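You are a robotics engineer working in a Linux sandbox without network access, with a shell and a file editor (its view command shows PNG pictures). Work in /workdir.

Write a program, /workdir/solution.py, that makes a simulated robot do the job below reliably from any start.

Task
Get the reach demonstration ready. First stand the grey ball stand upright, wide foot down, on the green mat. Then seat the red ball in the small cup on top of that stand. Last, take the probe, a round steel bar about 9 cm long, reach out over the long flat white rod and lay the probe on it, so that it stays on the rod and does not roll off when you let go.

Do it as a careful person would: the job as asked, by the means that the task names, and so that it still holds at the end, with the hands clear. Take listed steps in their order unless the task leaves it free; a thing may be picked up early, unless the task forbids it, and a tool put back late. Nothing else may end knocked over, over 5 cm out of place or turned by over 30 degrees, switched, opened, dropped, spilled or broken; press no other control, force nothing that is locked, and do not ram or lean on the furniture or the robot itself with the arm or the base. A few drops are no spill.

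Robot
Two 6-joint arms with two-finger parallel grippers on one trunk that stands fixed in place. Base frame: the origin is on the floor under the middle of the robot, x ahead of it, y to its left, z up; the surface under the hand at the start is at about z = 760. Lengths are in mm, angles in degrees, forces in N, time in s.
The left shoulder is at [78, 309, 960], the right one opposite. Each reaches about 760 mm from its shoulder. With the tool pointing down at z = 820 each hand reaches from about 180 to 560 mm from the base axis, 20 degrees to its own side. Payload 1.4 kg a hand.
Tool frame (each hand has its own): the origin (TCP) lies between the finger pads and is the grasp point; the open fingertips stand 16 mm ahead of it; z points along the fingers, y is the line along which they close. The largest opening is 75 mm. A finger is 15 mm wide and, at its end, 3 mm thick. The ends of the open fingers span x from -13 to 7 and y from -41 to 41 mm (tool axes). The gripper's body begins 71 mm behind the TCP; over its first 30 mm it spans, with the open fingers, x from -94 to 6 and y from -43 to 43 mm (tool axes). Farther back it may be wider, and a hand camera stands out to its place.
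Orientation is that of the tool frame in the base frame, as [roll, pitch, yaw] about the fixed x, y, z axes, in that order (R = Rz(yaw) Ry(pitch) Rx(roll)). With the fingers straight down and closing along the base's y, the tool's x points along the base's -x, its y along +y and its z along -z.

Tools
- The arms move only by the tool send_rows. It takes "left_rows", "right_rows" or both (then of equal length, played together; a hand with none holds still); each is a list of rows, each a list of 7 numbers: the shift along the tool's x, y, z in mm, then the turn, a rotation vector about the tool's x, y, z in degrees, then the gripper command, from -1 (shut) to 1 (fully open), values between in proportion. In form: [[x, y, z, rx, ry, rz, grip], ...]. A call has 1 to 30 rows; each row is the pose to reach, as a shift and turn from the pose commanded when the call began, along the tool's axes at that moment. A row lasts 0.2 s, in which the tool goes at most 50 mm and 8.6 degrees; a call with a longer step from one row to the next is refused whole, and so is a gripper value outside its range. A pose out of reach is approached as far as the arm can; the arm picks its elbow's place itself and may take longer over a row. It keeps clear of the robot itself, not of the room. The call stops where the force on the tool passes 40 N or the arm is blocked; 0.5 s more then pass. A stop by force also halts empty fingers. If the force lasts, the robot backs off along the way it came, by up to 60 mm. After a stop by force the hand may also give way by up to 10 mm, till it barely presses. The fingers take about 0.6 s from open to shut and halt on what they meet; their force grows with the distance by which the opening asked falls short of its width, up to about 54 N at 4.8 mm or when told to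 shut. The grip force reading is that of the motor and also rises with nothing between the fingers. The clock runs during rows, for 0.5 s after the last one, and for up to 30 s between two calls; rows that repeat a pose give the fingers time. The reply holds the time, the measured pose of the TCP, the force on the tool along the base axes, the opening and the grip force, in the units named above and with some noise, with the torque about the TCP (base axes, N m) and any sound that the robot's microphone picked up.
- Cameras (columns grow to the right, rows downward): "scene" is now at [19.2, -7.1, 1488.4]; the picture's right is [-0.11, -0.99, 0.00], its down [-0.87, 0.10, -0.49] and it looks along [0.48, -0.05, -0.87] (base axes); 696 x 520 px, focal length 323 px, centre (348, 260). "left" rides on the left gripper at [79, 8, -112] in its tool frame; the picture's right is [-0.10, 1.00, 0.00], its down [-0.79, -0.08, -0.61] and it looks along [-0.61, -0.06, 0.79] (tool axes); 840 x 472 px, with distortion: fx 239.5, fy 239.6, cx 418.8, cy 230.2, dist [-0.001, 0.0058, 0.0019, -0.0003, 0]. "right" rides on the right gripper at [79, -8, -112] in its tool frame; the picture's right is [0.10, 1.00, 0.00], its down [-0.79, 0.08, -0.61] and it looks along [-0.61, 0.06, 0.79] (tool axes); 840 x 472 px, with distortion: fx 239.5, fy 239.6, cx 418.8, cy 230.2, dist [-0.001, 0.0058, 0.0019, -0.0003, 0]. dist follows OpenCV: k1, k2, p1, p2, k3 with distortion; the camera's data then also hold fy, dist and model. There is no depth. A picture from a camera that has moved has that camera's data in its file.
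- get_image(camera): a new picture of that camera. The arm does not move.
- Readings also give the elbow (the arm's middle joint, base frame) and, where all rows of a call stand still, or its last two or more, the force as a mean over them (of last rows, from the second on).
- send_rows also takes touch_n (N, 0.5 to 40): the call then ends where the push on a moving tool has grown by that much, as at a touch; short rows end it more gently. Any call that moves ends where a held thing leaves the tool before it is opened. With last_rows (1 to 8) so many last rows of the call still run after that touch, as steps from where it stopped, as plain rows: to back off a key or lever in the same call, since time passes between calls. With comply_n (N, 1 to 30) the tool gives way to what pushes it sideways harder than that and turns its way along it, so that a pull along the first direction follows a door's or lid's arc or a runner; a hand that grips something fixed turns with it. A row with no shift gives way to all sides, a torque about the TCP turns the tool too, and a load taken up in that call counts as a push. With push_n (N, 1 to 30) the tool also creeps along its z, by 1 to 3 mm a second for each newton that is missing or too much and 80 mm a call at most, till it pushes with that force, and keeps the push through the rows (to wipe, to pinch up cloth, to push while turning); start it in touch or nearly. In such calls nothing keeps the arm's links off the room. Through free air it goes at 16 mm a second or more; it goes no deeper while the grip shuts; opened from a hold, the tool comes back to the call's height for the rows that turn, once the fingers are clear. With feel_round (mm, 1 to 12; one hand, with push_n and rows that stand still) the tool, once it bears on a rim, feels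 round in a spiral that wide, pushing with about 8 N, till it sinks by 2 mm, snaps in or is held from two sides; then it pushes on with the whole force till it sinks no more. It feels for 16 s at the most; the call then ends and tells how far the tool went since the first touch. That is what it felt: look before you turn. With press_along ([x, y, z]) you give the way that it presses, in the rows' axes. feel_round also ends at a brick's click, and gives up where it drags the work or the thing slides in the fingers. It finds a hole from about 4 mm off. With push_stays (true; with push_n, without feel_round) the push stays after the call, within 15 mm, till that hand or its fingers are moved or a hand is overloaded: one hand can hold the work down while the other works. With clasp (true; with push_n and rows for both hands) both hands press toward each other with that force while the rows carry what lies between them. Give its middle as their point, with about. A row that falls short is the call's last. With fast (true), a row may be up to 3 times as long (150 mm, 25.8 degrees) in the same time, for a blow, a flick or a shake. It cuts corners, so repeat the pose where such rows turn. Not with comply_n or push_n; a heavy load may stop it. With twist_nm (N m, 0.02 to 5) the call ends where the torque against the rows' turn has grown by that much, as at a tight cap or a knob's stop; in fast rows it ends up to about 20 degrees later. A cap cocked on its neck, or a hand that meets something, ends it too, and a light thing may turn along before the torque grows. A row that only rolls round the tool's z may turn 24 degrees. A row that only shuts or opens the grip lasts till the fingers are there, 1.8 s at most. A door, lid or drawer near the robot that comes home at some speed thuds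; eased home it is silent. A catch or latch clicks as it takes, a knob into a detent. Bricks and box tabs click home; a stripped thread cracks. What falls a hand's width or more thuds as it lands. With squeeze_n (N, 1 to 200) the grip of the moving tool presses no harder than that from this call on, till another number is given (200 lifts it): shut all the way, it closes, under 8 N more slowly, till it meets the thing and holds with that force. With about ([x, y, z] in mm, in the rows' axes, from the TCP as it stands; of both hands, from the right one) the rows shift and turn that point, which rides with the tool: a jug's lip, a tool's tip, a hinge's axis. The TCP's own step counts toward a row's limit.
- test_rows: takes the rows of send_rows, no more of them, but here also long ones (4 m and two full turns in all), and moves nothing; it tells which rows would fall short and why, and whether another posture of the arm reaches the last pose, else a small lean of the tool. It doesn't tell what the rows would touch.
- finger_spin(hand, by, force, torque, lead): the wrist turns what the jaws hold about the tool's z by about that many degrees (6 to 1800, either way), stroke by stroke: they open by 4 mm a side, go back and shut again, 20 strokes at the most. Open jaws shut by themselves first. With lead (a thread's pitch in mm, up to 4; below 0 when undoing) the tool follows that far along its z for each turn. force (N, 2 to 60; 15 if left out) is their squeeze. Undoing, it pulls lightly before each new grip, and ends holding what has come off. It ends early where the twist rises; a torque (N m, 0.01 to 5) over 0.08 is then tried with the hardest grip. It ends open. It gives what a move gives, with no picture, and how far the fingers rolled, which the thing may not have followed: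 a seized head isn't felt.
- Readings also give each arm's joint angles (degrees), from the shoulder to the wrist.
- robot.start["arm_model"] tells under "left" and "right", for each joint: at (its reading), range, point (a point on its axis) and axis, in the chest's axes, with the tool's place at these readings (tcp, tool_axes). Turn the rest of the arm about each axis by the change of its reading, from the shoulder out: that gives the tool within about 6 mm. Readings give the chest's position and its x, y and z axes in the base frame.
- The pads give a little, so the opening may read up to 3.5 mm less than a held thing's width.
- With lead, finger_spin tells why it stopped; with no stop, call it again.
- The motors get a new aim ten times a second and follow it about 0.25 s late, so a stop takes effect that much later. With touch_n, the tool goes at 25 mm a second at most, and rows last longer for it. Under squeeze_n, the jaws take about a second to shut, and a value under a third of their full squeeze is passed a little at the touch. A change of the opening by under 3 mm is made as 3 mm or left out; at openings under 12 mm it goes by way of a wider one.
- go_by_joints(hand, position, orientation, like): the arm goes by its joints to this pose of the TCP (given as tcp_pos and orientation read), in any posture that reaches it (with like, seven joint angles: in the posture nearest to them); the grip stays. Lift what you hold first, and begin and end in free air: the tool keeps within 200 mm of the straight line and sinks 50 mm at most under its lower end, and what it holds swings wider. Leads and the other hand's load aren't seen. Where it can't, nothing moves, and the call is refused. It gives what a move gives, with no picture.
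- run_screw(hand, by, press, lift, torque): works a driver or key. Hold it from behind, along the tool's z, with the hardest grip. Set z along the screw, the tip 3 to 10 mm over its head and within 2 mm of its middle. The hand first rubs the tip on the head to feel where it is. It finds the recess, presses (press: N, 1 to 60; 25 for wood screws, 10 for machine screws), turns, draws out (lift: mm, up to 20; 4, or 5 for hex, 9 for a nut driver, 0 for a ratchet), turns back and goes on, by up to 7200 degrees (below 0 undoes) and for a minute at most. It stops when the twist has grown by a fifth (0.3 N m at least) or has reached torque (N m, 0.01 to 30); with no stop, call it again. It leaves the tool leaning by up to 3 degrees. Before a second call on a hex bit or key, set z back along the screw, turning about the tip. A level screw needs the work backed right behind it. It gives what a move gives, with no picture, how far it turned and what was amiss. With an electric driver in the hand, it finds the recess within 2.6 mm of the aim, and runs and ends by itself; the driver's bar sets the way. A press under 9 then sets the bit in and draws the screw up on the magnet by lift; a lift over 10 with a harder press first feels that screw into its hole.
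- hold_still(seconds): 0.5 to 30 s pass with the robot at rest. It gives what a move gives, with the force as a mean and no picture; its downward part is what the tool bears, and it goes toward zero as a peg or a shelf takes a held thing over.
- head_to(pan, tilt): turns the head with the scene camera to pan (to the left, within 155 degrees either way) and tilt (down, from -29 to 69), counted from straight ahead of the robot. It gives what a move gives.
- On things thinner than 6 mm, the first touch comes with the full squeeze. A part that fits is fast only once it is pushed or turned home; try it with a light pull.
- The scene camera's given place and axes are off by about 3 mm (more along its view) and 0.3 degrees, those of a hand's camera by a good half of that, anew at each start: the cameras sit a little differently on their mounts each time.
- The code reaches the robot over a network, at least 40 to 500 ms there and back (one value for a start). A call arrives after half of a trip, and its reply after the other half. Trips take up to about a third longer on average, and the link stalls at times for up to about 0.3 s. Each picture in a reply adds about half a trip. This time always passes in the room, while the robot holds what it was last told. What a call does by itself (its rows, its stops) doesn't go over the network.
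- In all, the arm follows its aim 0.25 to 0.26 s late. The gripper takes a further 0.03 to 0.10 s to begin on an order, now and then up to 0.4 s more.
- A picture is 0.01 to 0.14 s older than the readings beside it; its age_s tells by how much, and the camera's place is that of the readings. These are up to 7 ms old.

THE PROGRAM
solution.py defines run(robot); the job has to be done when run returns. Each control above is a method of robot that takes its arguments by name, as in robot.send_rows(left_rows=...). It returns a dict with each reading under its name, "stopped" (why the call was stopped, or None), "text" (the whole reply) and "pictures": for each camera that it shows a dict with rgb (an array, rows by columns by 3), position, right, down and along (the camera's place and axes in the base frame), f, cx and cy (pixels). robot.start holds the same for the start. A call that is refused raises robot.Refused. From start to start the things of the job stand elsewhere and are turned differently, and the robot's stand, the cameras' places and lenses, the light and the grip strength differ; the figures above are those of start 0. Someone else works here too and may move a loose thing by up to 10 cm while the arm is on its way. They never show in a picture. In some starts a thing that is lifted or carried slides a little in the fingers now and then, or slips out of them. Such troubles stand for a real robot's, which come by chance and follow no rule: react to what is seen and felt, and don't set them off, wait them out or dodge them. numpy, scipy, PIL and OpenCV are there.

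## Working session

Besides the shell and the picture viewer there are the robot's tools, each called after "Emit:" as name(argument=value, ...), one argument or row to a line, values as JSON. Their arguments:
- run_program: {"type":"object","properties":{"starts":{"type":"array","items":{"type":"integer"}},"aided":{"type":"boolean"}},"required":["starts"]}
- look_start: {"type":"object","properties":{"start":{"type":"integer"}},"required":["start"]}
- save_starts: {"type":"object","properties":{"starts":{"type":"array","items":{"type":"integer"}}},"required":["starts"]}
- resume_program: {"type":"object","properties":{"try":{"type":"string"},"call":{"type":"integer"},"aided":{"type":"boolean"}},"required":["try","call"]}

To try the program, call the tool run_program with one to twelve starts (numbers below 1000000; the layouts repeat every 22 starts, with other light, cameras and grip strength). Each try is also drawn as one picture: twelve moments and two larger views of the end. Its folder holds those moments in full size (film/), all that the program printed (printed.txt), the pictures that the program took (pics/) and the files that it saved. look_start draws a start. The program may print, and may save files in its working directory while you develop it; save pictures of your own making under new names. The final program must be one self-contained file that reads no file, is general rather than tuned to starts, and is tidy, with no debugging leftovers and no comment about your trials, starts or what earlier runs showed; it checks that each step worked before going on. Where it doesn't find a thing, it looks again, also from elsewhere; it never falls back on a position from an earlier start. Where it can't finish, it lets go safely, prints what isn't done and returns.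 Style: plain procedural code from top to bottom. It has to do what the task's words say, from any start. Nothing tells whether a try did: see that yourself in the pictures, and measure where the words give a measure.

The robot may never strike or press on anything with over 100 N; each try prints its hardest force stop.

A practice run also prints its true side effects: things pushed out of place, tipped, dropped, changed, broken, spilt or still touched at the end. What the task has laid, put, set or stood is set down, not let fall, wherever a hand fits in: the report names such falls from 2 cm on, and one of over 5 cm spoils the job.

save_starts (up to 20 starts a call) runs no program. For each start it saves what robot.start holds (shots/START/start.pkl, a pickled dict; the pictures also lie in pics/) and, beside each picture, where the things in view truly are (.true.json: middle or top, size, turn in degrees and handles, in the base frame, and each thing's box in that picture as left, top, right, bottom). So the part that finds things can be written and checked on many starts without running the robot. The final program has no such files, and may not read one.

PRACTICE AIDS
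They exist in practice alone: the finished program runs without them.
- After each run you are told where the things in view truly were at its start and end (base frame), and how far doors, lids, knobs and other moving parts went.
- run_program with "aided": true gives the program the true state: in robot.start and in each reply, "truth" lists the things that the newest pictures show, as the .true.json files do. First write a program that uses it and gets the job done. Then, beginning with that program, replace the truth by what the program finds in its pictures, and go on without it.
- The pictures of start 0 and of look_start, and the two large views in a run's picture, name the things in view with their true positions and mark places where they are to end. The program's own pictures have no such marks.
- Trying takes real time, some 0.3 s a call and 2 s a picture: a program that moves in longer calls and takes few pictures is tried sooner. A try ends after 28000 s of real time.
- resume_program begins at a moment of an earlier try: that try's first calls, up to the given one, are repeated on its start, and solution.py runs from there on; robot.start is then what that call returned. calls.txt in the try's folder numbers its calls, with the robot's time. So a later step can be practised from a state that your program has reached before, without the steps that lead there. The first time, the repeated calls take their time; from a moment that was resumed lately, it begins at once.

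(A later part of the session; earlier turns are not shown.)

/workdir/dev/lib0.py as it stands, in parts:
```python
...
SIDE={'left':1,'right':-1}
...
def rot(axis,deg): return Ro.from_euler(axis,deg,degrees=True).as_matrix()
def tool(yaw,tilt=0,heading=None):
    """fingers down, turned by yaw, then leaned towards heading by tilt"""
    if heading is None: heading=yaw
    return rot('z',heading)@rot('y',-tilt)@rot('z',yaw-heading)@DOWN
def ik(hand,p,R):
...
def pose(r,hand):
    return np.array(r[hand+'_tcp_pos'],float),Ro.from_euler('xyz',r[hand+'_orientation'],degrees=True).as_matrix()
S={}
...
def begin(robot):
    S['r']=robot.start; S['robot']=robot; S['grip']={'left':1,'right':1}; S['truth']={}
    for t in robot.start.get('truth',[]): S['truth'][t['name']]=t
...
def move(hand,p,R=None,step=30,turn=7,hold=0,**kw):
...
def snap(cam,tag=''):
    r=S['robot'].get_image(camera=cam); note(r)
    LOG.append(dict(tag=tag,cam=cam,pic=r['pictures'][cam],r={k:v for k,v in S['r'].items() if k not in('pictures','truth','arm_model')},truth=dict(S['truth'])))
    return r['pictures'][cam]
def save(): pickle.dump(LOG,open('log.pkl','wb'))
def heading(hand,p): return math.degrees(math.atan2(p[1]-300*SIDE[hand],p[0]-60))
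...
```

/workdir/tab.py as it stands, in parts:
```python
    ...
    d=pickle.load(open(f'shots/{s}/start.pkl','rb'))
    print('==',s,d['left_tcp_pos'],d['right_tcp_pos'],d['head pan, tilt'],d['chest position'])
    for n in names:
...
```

Emit:
run_program(
  starts=[5],
  aided=true,
)

```text
start 5: the program ran to its end; ended at 76 s after 51 calls; force stops 0; side effects: none; picture: runs/005_start5/film.png
truly, at the start (base frame, mm): grey ball stand middle [389.0, 150.0, 793.0], turned -90.0 degrees; green grid mat middle [636.0, 10.0, 761.0], turned -90.0 degrees; red ball middle [510.0, -9.0, 775.0], turned 76.0 degrees; ball stand cup top [387.0, 150.0, 819.0], turned -90.0 degrees; steel probe middle [565.0, -261.0, 768.0], turned 125.0 degrees; white rod middle [293.0, -118.0, 764.0], turned 88.0 degrees; blue cube middle [520.0, 600.0, 775.0], turned -79.0 degrees; esc key middle [407.0, -449.0, 793.0], slid to -0.0 (shut 0.0, open 3.0); media web key middle [435.0, -440.0, 793.0], slid to -0.0 (shut 0.0, open 1.0); grave key middle [387.0, -459.0, 791.0], slid to -0.0 (shut 0.0, open 3.0); paper letter x middle [498.0, 237.0, 762.0], turned -90.0 degrees; tab key middle [372.0, -472.0, 790.0], slid to -0.0 (shut 0.0, open 3.0); media mail key middle [443.0, -457.0, 793.0], slid to -0.0 (shut 0.0, open 1.0); caps key middle [356.0, -482.0, 788.0], slid to -0.0 (shut 0.0, open 3.0); one key middle [396.0, -476.0, 791.0], slid to -0.0 (shut 0.0, open 3.0); yellow ball middle [603.0, 480.0, 777.0], turned -90.0 degrees
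truly, at the end (base frame, mm): grey ball stand middle [389.0, 150.0, 793.0], turned -90.0 degrees; green grid mat middle [636.0, 10.0, 761.0], turned -90.0 degrees; red ball middle [510.0, -9.0, 775.0], turned 76.0 degrees; ball stand cup top [387.0, 150.0, 819.0], turned -90.0 degrees; steel probe middle [565.0, -261.0, 768.0], turned 125.0 degrees; white rod middle [293.0, -118.0, 764.0], turned 88.0 degrees; ctrl key middle [321.0, -497.0, 785.0], slid to -0.0 (shut 0.0, open 3.0); shift key middle [342.0, -495.0, 787.0], slid to -0.0 (shut 0.0, open 3.0); fn key middle [333.0, -521.0, 785.0], slid to -0.0 (shut 0.0, open 3.0); caps key middle [356.0, -482.0, 788.0], slid to -0.0 (shut 0.0, open 3.0); alt key middle [344.0, -542.0, 785.0], slid to -0.0 (shut 0.0, open 3.0); letter z key middle [355.0, -523.0, 787.0], slid to -0.0 (shut 0.0, open 3.0); letter a key middle [368.0, -506.0, 788.0], slid to -0.0 (shut 0.0, open 3.0); tab key middle [372.0, -472.0, 790.0], slid to -0.0 (shut 0.0, open 3.0); letter x key middle [364.0, -540.0, 787.0], slid to -0.0 (shut 0.0, open 3.0); letter q key middle [383.0, -493.0, 790.0], slid to -0.0 (shut 0.0, open 3.0)
truly, parts that move: esc key slides from 0 (shut) to 3 (open) mm: -0 at the start, -0 to -0 on the way, -0 at the end; media web key slides from 0 (shut) to 1 (open) mm: -0 at the start, -0 to -0 on the way, -0 at the end; grave key slides from 0 (shut) to 3 (open) mm: -0 at the start, -0 to -0 on the way, -0 at the end; tab key slides from 0 (shut) to 3 (open) mm: -0 at the start, -0 to -0 on the way, -0 at the end; media mail key slides from 0 (shut) to 1 (open) mm: -0 at the start, -0 to -0 on the way, -0 at the end; caps key slides from 0 (shut) to 3 (open) mm: -0 at the start, -0 to -0 on the way, -0 at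 the end; one key slides from 0 (shut) to 3 (open) mm: -0 at the start, -0 to -0 on the way, -0 at the end; shift key slides from 0 (shut) to 3 (open) mm: -0 at the start, -0 to -0 on the way, -0 at the end
[32.9 61.7  0.  47.7 52.9 90.1 -0.1] None
t=48.7 right to [480.  -9. 915.] err [  0.3  -2.5 -15.1] [-0.7  1.6  0.1] F [-4.0, -3.7, -4.2] w 75.2 q [34.4 54.7  0.  42.1 67.2 90.1  1.3] None
steel probe 110 tilt 16
t=51.4 right to [ 565. -261.  878.] err [-2.   3.9 11.2] [ 0.6 -1.5 -0.5] F [-13.5, -1.5, -1.6] w 75.2 q [ 4.8 50.1  0.  53.1 59.3 89.8  0.9] None
t=52.6 right to [ 565. -261.  878.] err [-0.2  1.2  0. ] [ 0.  -0.1  0.2] F [-11.5, -0.6, -2.6] w 75.2 q [ 4.6 52.7  0.  50.9 60.4 90.   0. ] None
t=53.6 right to [ 565. -261.  878.] err [0.7 0.5 1.5] [ 0.  -0.2  0.2] F [-10.5, -0.8, -2.5] w 75.2 q [ 4.5 52.8  0.  50.3 60.7 90.  -0.1] None
steel probe 45 tilt 12
t=55.7 right to [ 565. -261.  813.] err [-1.7 -0.8  0.8] [-0.1  0.7  0.1] F [-10.9, -0.8, 0.1] w 75.2 q [ 4.3 60.8  0.  50.1 57.9 89.9 -0.1] None
t=56.8 right to [ 565. -261.  813.] err [ 2.3 -0.3  1. ] [ 0.  -0.3 -0.2] F [-0.2, -0.9, 1.1] w 75.2 q [ 4.4 60.7  0.  50.2 56.9 90.   0.1] None
t=57.9 right to [ 565. -261.  813.] err [-0.3 -0.3 -3. ] [ 0.1  0.1 -0.1] F [2.5, 0.2, 1.6] w 75.2 q [ 4.4 60.6  0.  51.2 56.3 90.   0.1] None
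t=60.1 right to [ 535. -261.  908.] err [ -2.9  -1.1 -12.4] [-0.2  1.4  0.2] F [-4.9, -0.5, -3.9] w 75.2 q [ 4.6 49.6  0.  52.1 67.7 90.   0. ] None
white rod 110 tilt 0
t=63.1 right to [ 293. -118.  874.] err [4.2 1.7 3.1] [-0.1 -1.   0.1] F [2.0, 2.0, -0.6] w 75.2 q [ 38.2  19.    0.  106.   54.2  90.7   0.1] None
t=64.2 right to [ 293. -118.  874.] err [-1.2 -1.2 -0.2] [-0.4 -0.  -0.1] F [2.4, 3.0, 0.7] w 75.2 q [ 38.   18.9   0.  107.2  54.1  90.3   0.2] None
t=65.5 right to [ 293. -118.  874.] err [-1.4 -0.6  0.1] [ 0.   0.3 -0.2] F [2.7, 2.5, -0.3] w 75.2 q [ 38.   18.9   0.  107.2  54.1  89.8   0.1] None
white rod 45 tilt 0
t=67.5 right to [ 293. -118.  809.] err [1.9 2.5 5.8] [ 0.9 -0.8 -0.2] F [-0.7, 0.7, 2.3] w 75.2 q [ 38.   24.7   0.  113.8  40.3  89.8   0.2] None
t=68.7 right to [ 293. -118.  809.] err [-0.4 -0.6 -1.1] [-0.1  0.1  0.1] F [-1.0, -0.6, 1.7] w 75.2 q [ 38.   26.    0.  114.   40.1  90.   -0.1] None
t=69.8 right to [ 293. -118.  809.] err [-0.7 -0.8 -1.2] [-0.1  0.2  0.1] F [-3.9, -2.3, 0.3] w 75.2 q [ 38.   26.1   0.  114.   40.1  90.   -0.2] None
t=72.2 right to [ 263. -118.  904.] err [ 0.9 -0.6 -6.8] [-0.6  0.8  0.1] F [-0.2, -0.9, -3.1] w 75.2 q [ 41.1  13.8   0.  108.4  59.   89.9   3. ] None
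t=75.6 right to [ 230 -480 1000] err [-2.1  1.2  2.7] [ 0.1 -0.3  0.1] F [-3.7, 5.8, -4.4] w 75.2 q [-45.2   3.5   0.   95.8  80.6  89.6 -10.3] None
```

```bash
cd /workdir/runs/005_start5; ls . pics | head -60 | tr '\n' ' '; head -24 printed.txt | cut -c1-130; cd ../../dev; cat > mont.py <<'E'
import sys,pickle,numpy as np,cv2
def montage(ims,cols,out='/tmp/a.png',scale=1,tags=None):
    h=max(i.shape[0] for i in ims);w=max(i.shape[1] for i in ims)
    rows=(len(ims)+cols-1)//cols
    W=np.zeros((rows*h,cols*w,3),np.uint8)
    for k,i in enumerate(ims):
        if i.ndim==2: i=np.dstack([i]*3)
        i=np.ascontiguousarray(np.clip(i,0,255).astype(np.uint8))
        if tags: cv2.putText(i,str(tags[k]),(3,14),0,0.5,(255,255,0),1,cv2.LINE_AA)
        W[k//cols*h:k//cols*h+i.shape[0],k%cols*w:k%cols*w+i.shape[1]]=i
    if scale!=1: W=cv2.resize(W,None,fx=scale,fy=scale,interpolation=cv2.INTER_AREA if scale<1 else cv2.INTER_CUBIC)
    cv2.imwrite(out,W[...,::-1])
E
python3 -c "
from mont import *
L=pickle.load(open('../runs/005_start5/log.pkl','rb'))
L2=[L[i] for i in (1,2,3,4,7,8,9,10)]
montage([l['pic']['rgb'] for l in L2],2,tags=[l['tag'] for l in L2])
"
```

```text
.: calls.txt film film.png log.pkl pics printed.txt solution.py  pics: 000_left.json 000_left.png 000_right.json 000_right.png 000_scene.json 000_scene.png 005_scene.json 005_scene.png 010_left.json 010_left.png 014_left.json 014_left.png 020_left.json 020_left.png 025_left.json 025_left.png 033_right.json 033_right.png 038_right.json 038_right.png 044_right.json 044_right.png 049_right.json 049_right.png 055_right.json 055_right.png 060_right.json 060_right.png t=1.9 left to [ 230  480 1000] err [-0.1  0.6 -3.9] [-0.3  0.9 -0.6] F [-0.1, -0.1, -1.8] w 75.2 q [-44.7   4.9   0.   96.   80.  
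t=5.2 right to [ 230 -480 1000] err [-1.4  0.6  0.7] [-0.3 -0.3 -0. ] F [-1.4, 3.4, -3.1] w 75.2 q [-45.    3.5   0.   96.2  79.9 
grey ball stand 110 tilt 0
t=11.0 left to [389. 150. 903.] err [3.  3.  4.3] [ 0.1 -1.   1. ] F [-8.6, 5.0, -1.5] w 75.2 q [24.1 30.5  0.  82.3 66.3 90.5  0.
t=12.1 left to [389. 150. 903.] err [1.4 1.1 1.5] [ 0.1 -0.6  0. ] F [-5.4, 2.8, -0.4] w 75.2 q [24.5 30.9  0.  82.2 66.4 90.3  0.
t=13.2 left to [389. 150. 903.] err [-0.1  0.1 -0.4] [ 0.3  0.3 -0.2] F [-6.0, 3.8, -1.5] w 75.2 q [24.6 31.6  0.  81.7 67.  90.2 
grey ball stand 60 tilt 0
t=14.9 left to [389. 150. 853.] err [ 3.2 -2.2  4.8] [ 0.  -0.2 -0.1] F [0.6, 0.5, 1.3] w 75.2 q [24.7 34.5  0.  87.7 57.7 90.1  0
t=16.0 left to [389. 150. 853.] err [-0.3  0.3 -2.5] [-0.   0.2  0. ] F [4.3, -2.2, 1.5] w 75.2 q [24.4 34.5  0.  89.5 56.2 89.9  
t=17.1 left to [389. 150. 853.] err [-1.3 -0.3 -2.6] [-0.   0.4 -0.1] F [1.4, -1.0, -0.1] w 75.2 q [24.6 34.5  0.  89.6 56.3 89.8 
t=19.2 left to [359. 150. 933.] err [-1.5  1.8 -5.7] [ 0.4  0.9 -0.2] F [-1.7, 1.9, -2.4] w 75.2 q [26.2 25.1  0.  86.1 70.2 89.8 
red ball 110 tilt 24
t=21.7 left to [510.  -9. 885.] err [ 2.6 -2.1 10.8] [-1.1 -1.2  0.4] F [-12.1, 9.3, -2.3] w 75.2 q [34.5 53.9  0.  46.2 54.2 90. 
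t=22.8 left to [510.  -9. 885.] err [ 0.4 -1.2  3.3] [-0.2 -0.3  0.3] F [1.0, -0.1, 0.2] w 75.2 q [34.6 54.9  0.  45.8 55.  90.1  
t=23.9 left to [510.  -9. 885.] err [ 0.6 -0.2  1.9] [-0.1 -0.   0.1] F [1.3, 0.2, 1.2] w 75.2 q [34.4 55.   0.  45.8 55.1 89.9  0
red ball 45 tilt 20
t=25.9 left to [510.  -9. 820.] err [-2.4  1.3 -0.9] [ 0.3  0.3 -0.5] F [-9.8, 7.0, -0.1] w 75.2 q [34.6 61.9  0.  47.4 51.1 90.  
t=27.0 left to [510.  -9. 820.] err [ 0.  -0.5 -5. ] [ 0.2  0.1 -0.3] F [-4.7, 4.3, -0.1] w 75.2 q [34.5 62.9  0.  46.4 50.9 90.  
t=28.1 left to [510.  -9. 820.] err [-1.8  1.5 -3.8] [ 0.4  0.6 -0. ] F [4.7, -2.2, -1.6] w 75.2 q [34.5 62.7  0.  46.4 51.7 90.  
t=30.4 left to [480.  -9. 915.] err [-0.3  1.5 -8.8] [ 0.3  0.8 -0.1] F [-0.3, 1.4, -2.7] w 75.2 q [36.2 55.   0.  40.3 66.2 90.4 
t=35.0 left to [ 230  480 1000] err [-3.9 -4.7  4.1] [-0.5 -1.2  0.3] F [-2.0, -2.9, -5.1] w 75.2 q [-45.5   2.5   0.   96.5  80.5
red ball 110 tilt 22
t=39.7 right to [510.  -9. 885.] err [-2.3  0.4  5.1] [ 0.7 -0.  -0.5] F [-11.3, -7.2, -2.2] w 75.2 q [32.9 53.1  0.  48.2 56.3 89
t=40.8 right to [510.  -9. 885.] err [0.9 1.3 0.5] [0.2 0.2 0.3] F [-5.6, -3.8, -0.3] w 75.2 q [32.9 55.1  0.  45.5 57.4 89.7 -0.2
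```

View /tmp/a.png

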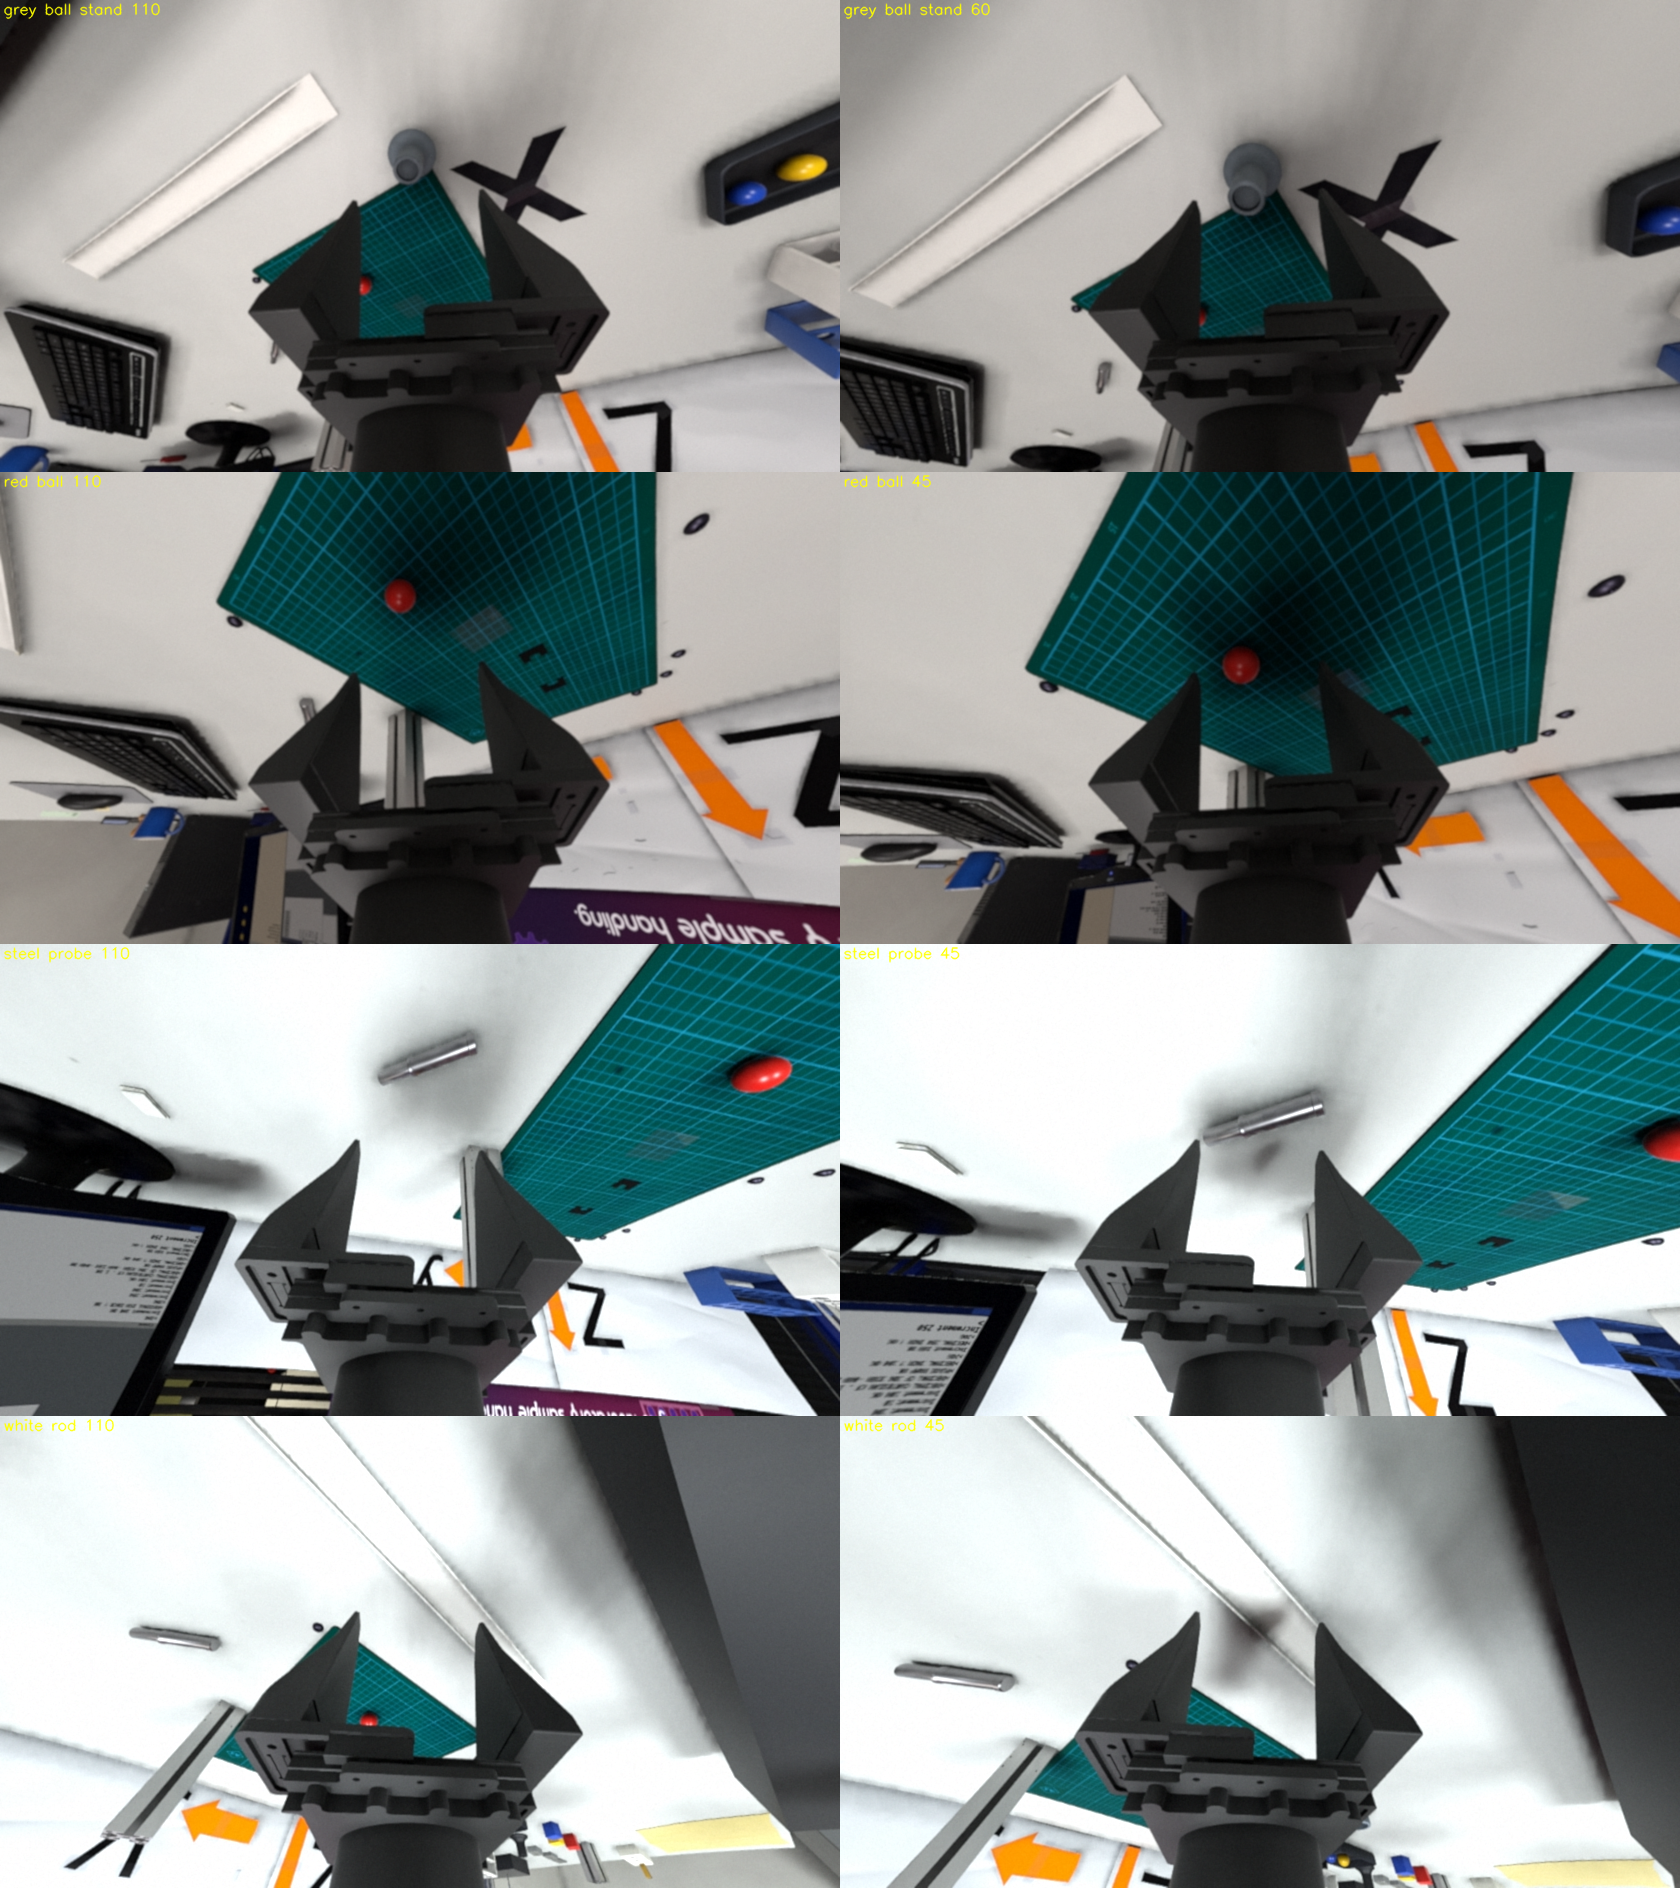

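```bash
cd /workdir/dev; cat > v0.py <<'E'
import numpy as np,cv2,pickle
from scipy.spatial.transform import Rotation as Ro
from scipy.optimize import least_squares
from scipy import ndimage as ndi
from lib0 import pose,rot
def axes(pic): 
    A=np.array([pic['right'],pic['down'],pic['along']],float).T
    u,_,v=np.linalg.svd(A); return u@v
def Kd(pic): return np.array([[pic['f'],0,pic['cx']],[0,pic.get('fy',pic['f']),pic['cy']],[0,0,1.]]),np.array(pic.get('dist',np.zeros(5)),float)
def undist(pic):
    K,d=Kd(pic); return cv2.undistort(pic['rgb'],K,d)
def proj(K,R,p,X):
    c=(np.asarray(X)-p)@R
    return c[...,:2]/np.maximum(c[...,2:],1)*[K[0,0],K[1,1]]+K[:2,2]
def rays(K,uv): 
    uv=np.asarray(uv,float); return np.concatenate([(uv-K[:2,2])/[K[0,0],K[1,1]],np.ones(uv.shape[:-1]+(1,))],-1)
def hit(K,R,p,uv,z):
    d=rays(K,uv)@R.T; return p+d*((z-p[2])/d[...,2:])
def ortho(img,K,R,p,c,yaw,w,h,res,z):
    gx,gy=np.meshgrid(np.arange(-w/2,w/2,res)+res/2,np.arange(-h/2,h/2,res)+res/2)
    X=np.stack([gx,-gy,0*gx],-1)@rot('z',yaw).T+[c[0],c[1],z]
    uv=proj(K,R,p,X).astype(np.float32)
    return cv2.remap(img,uv[...,0],uv[...,1],cv2.INTER_LINEAR)
def teal(img):
    f=cv2.GaussianBlur(img.astype(np.float32),(0,0),1)
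    r,g,b=f[...,0],f[...,1],f[...,2]
    return ((g-r)/(g+r+12)>0.25)&(g>0.6*b)
def edgefit(pic,tcp,mat):
    img=undist(pic);K,_=Kd(pic);R0=axes(pic);p0=np.array(pic['position'])
    m=teal(img); m=cv2.morphologyEx(m.astype(np.uint8),cv2.MORPH_OPEN,np.ones((3,3)))
    g=cv2.GaussianBlur(img[...,0].astype(np.float32),(0,0),1)
    ms=cv2.GaussianBlur(m.astype(np.float32),(0,0),2)
    ys,xs=np.nonzero(m-cv2.erode(m,np.ones((3,3))))
    n=-np.stack([cv2.Sobel(ms,-1,1,0)[ys,xs],cv2.Sobel(ms,-1,0,1)[ys,xs]],1); n/=np.linalg.norm(n,axis=1,keepdims=True)+1e-9
    uv=np.stack([xs,ys],1).astype(float); t=np.arange(-3,7.01,.5)
    P=uv[:,None]+t[None,:,None]*n[:,None]
    v=ndi.map_coordinates(g,[P[...,1],P[...,0]],order=1,mode='nearest')
    ok=v[:,-1]>0.55*np.percentile(g,75)
    dv=np.maximum(np.diff(v,axis=1),0)**2; tm=(dv*(t[1:]+t[:-1])/2).sum(1)/(dv.sum(1)+1e-9)
    uv=(uv+tm[:,None]*n)[ok]
    c=np.array(mat['centre'],float);M=rot('z',mat['yaw'])
    def cam(x):
        Q=Ro.from_rotvec(np.radians(x[3:])).as_matrix(); return Q@R0,tcp+x[:3]+Q@(p0-tcp)
    def res(x,s):
        R,p=cam(x); X=hit(K,R,p,uv,763); L=(X-c)@M
        e=np.maximum(np.abs(L[:,0])-151,np.abs(L[:,1])-225)/np.linalg.norm(X-p,axis=1)**2*(p[2]-763)*240
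        return np.r_[np.sign(e)*np.sqrt(np.log1p((e/s)**2))*s*0.5,x[:3]/8,x[3:]/5]
    x=np.zeros(6)
    for s in (10,3,1): x=least_squares(res,x,args=(s,)).x
    return x,cam(x),uv
if __name__=='__main__':
    from mont import *
    np.set_printoptions(precision=1,suppress=True)
    L=pickle.load(open('../runs/005_start5/log.pkl','rb')); ims=[]
    for l in L[1:]:
        tcp,Rt=pose(l['r'],l['cam']); mat=l['truth']['green grid mat']
        x,(R,p),uv=edgefit(l['pic'],tcp,mat)
        print(l['cam'],l['tag'],x,'tool',Rt.T@x[3:],len(uv))
        ims.append(ortho(undist(l['pic']),Kd(l['pic'])[0],R,p,mat['centre'],mat['yaw'],340,490,0.7,763)*1.5)
    montage([ims[i] for i in (2,3,4,5)],4)
E
python3 v0.py
```

```text
left grey ball stand 110 [-3.5  7.9  4.7  2.2  1.1 -0.7] tool [-1.6  1.9  0.7] 331
left grey ball stand 60 [ 0.3  8.3  2.4  2.   1.5 -1. ] tool [-1.2  2.2  0.9] 174
left red ball 110 [ 1.1 13.7 -6.4  3.   3.4 -1.1] tool [-0.1  4.5  1.2] 913
left red ball 45 [ 0.8 13.8 -5.5  2.9  3.6 -1.2] tool [0.1 4.6 1.3] 911
right red ball 110 [-2.8 -1.2  0.7 -2.2 -2.3  1.3] tool [ 2.4 -0.8 -2.4] 1013
right red ball 45 [-2.4 -1.3  0.5 -2.2 -2.3  1.5] tool [ 2.5 -0.7 -2.4] 1024
right steel probe 110 [-12.3   2.1   6.1  -2.8  -1.3   1.5] tool [ 2.4 -1.1 -2.2] 842
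right steel probe 45 [ -5.4  -4.3 -37.4  15.6  -1.6   1.2] tool [-15.4  -2.8   2. ] 820
right white rod 110 [-2.4  1.1  6.1 -2.3 -2.1  1.7] tool [ 3.1 -0.3 -1.7] 394
right white rod 45 [ 1.5  0.6  2.  -1.9 -2.5  1.9] tool [ 3.  -0.8 -1.9] 408
```

View /tmp/a.png

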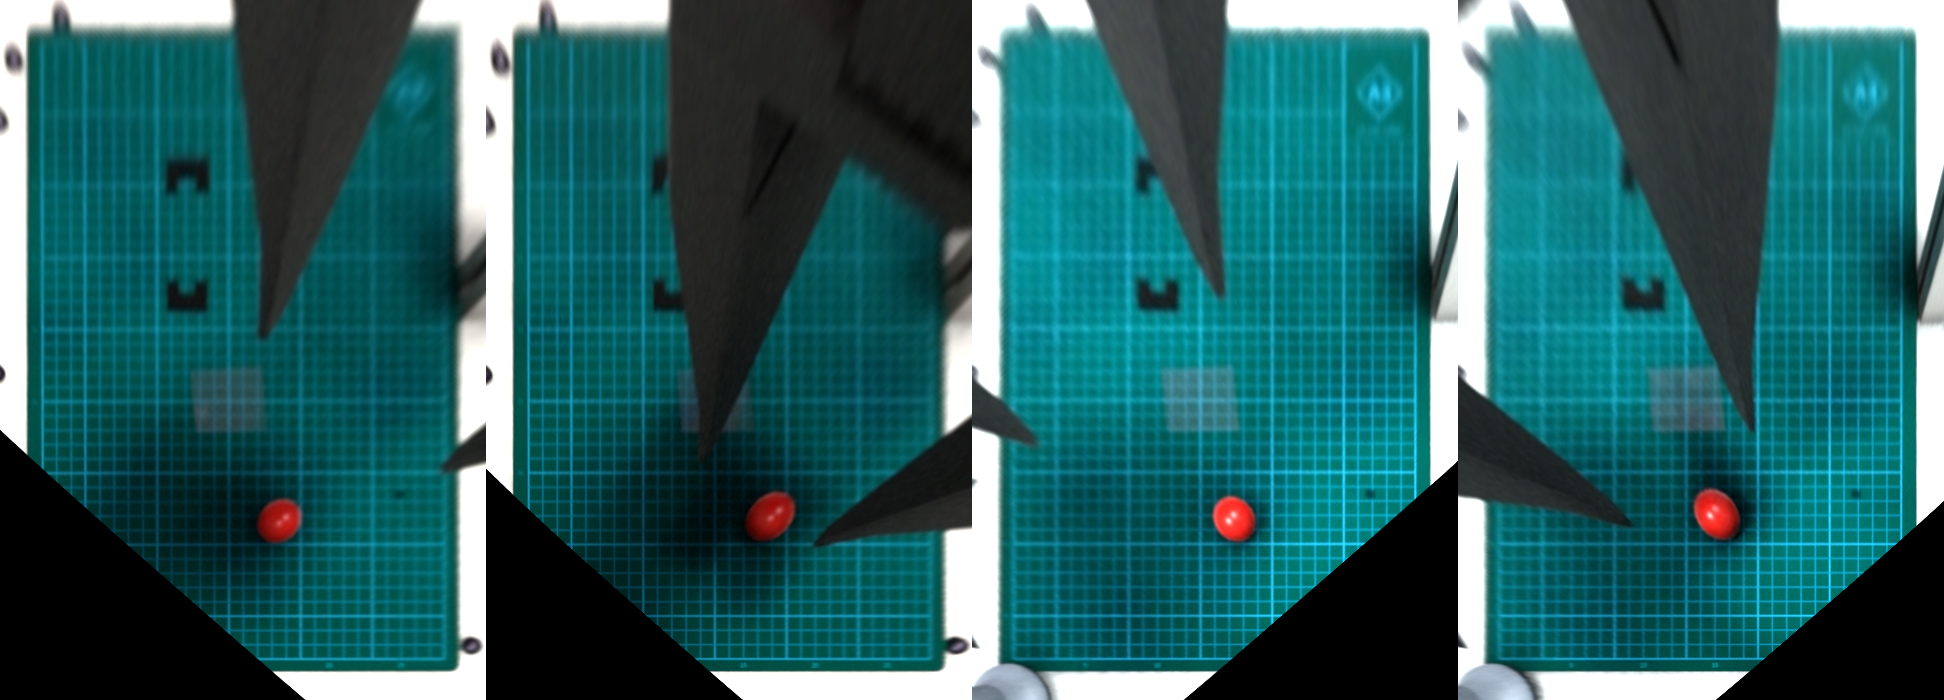

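```bash
cd /workdir/dev; cat > e2.py <<'E'
import builtins
def run(robot):
    begin(robot)
    for h in SIDE: move(h,[230,480*SIDE[h],1000],tool(35*SIDE[h]))
    m=S['truth']['green grid mat']['centre']
    S['r']=robot.head_to(pan=math.degrees(math.atan2(m[1]-40,m[0])),tilt=58)
    snap('scene','survey')
    rng=np.random.default_rng(int(m[1]+1000))
    for h in SIDE:
        move(h,[400,200*SIDE[h]+m[1]/2,960],tool(-20*SIDE[h],10))
        k=0
        while k<22:
            p=np.array([m[0]+rng.uniform(-300,-20),m[1]+rng.uniform(-110,130),rng.uniform(870,930)])
            hd=heading(h,p)
            R=tool(hd+rng.uniform(-80,80),rng.uniform(0,32),hd+rng.uniform(-25,25))
            q=ik(h,p,R)
            if q is None or q[3]<30 or q[4]>84 or abs(q[6])>100: continue
            cam=p+R@[79,0,-112]
            if cam[2]<900: continue
            k+=1
            move(h,p,R); snap(h,'a')
            if k%4==0:
                move(h,p+[0,0,25],R); move(h,p,R); snap(h,'down')
                move(h,p+rot('z',hd)@[0,25,0],R); move(h,p,R); snap(h,'side')
        move(h,[400,200*SIDE[h]+m[1]/2,960],tool(-20*SIDE[h],10))
        move(h,[230,480*SIDE[h],1000],tool(35*SIDE[h]))
    save()
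    print('\n'*3)
E
cat lib0.py e2.py > ../solution.py
```

```text
(no output)
```

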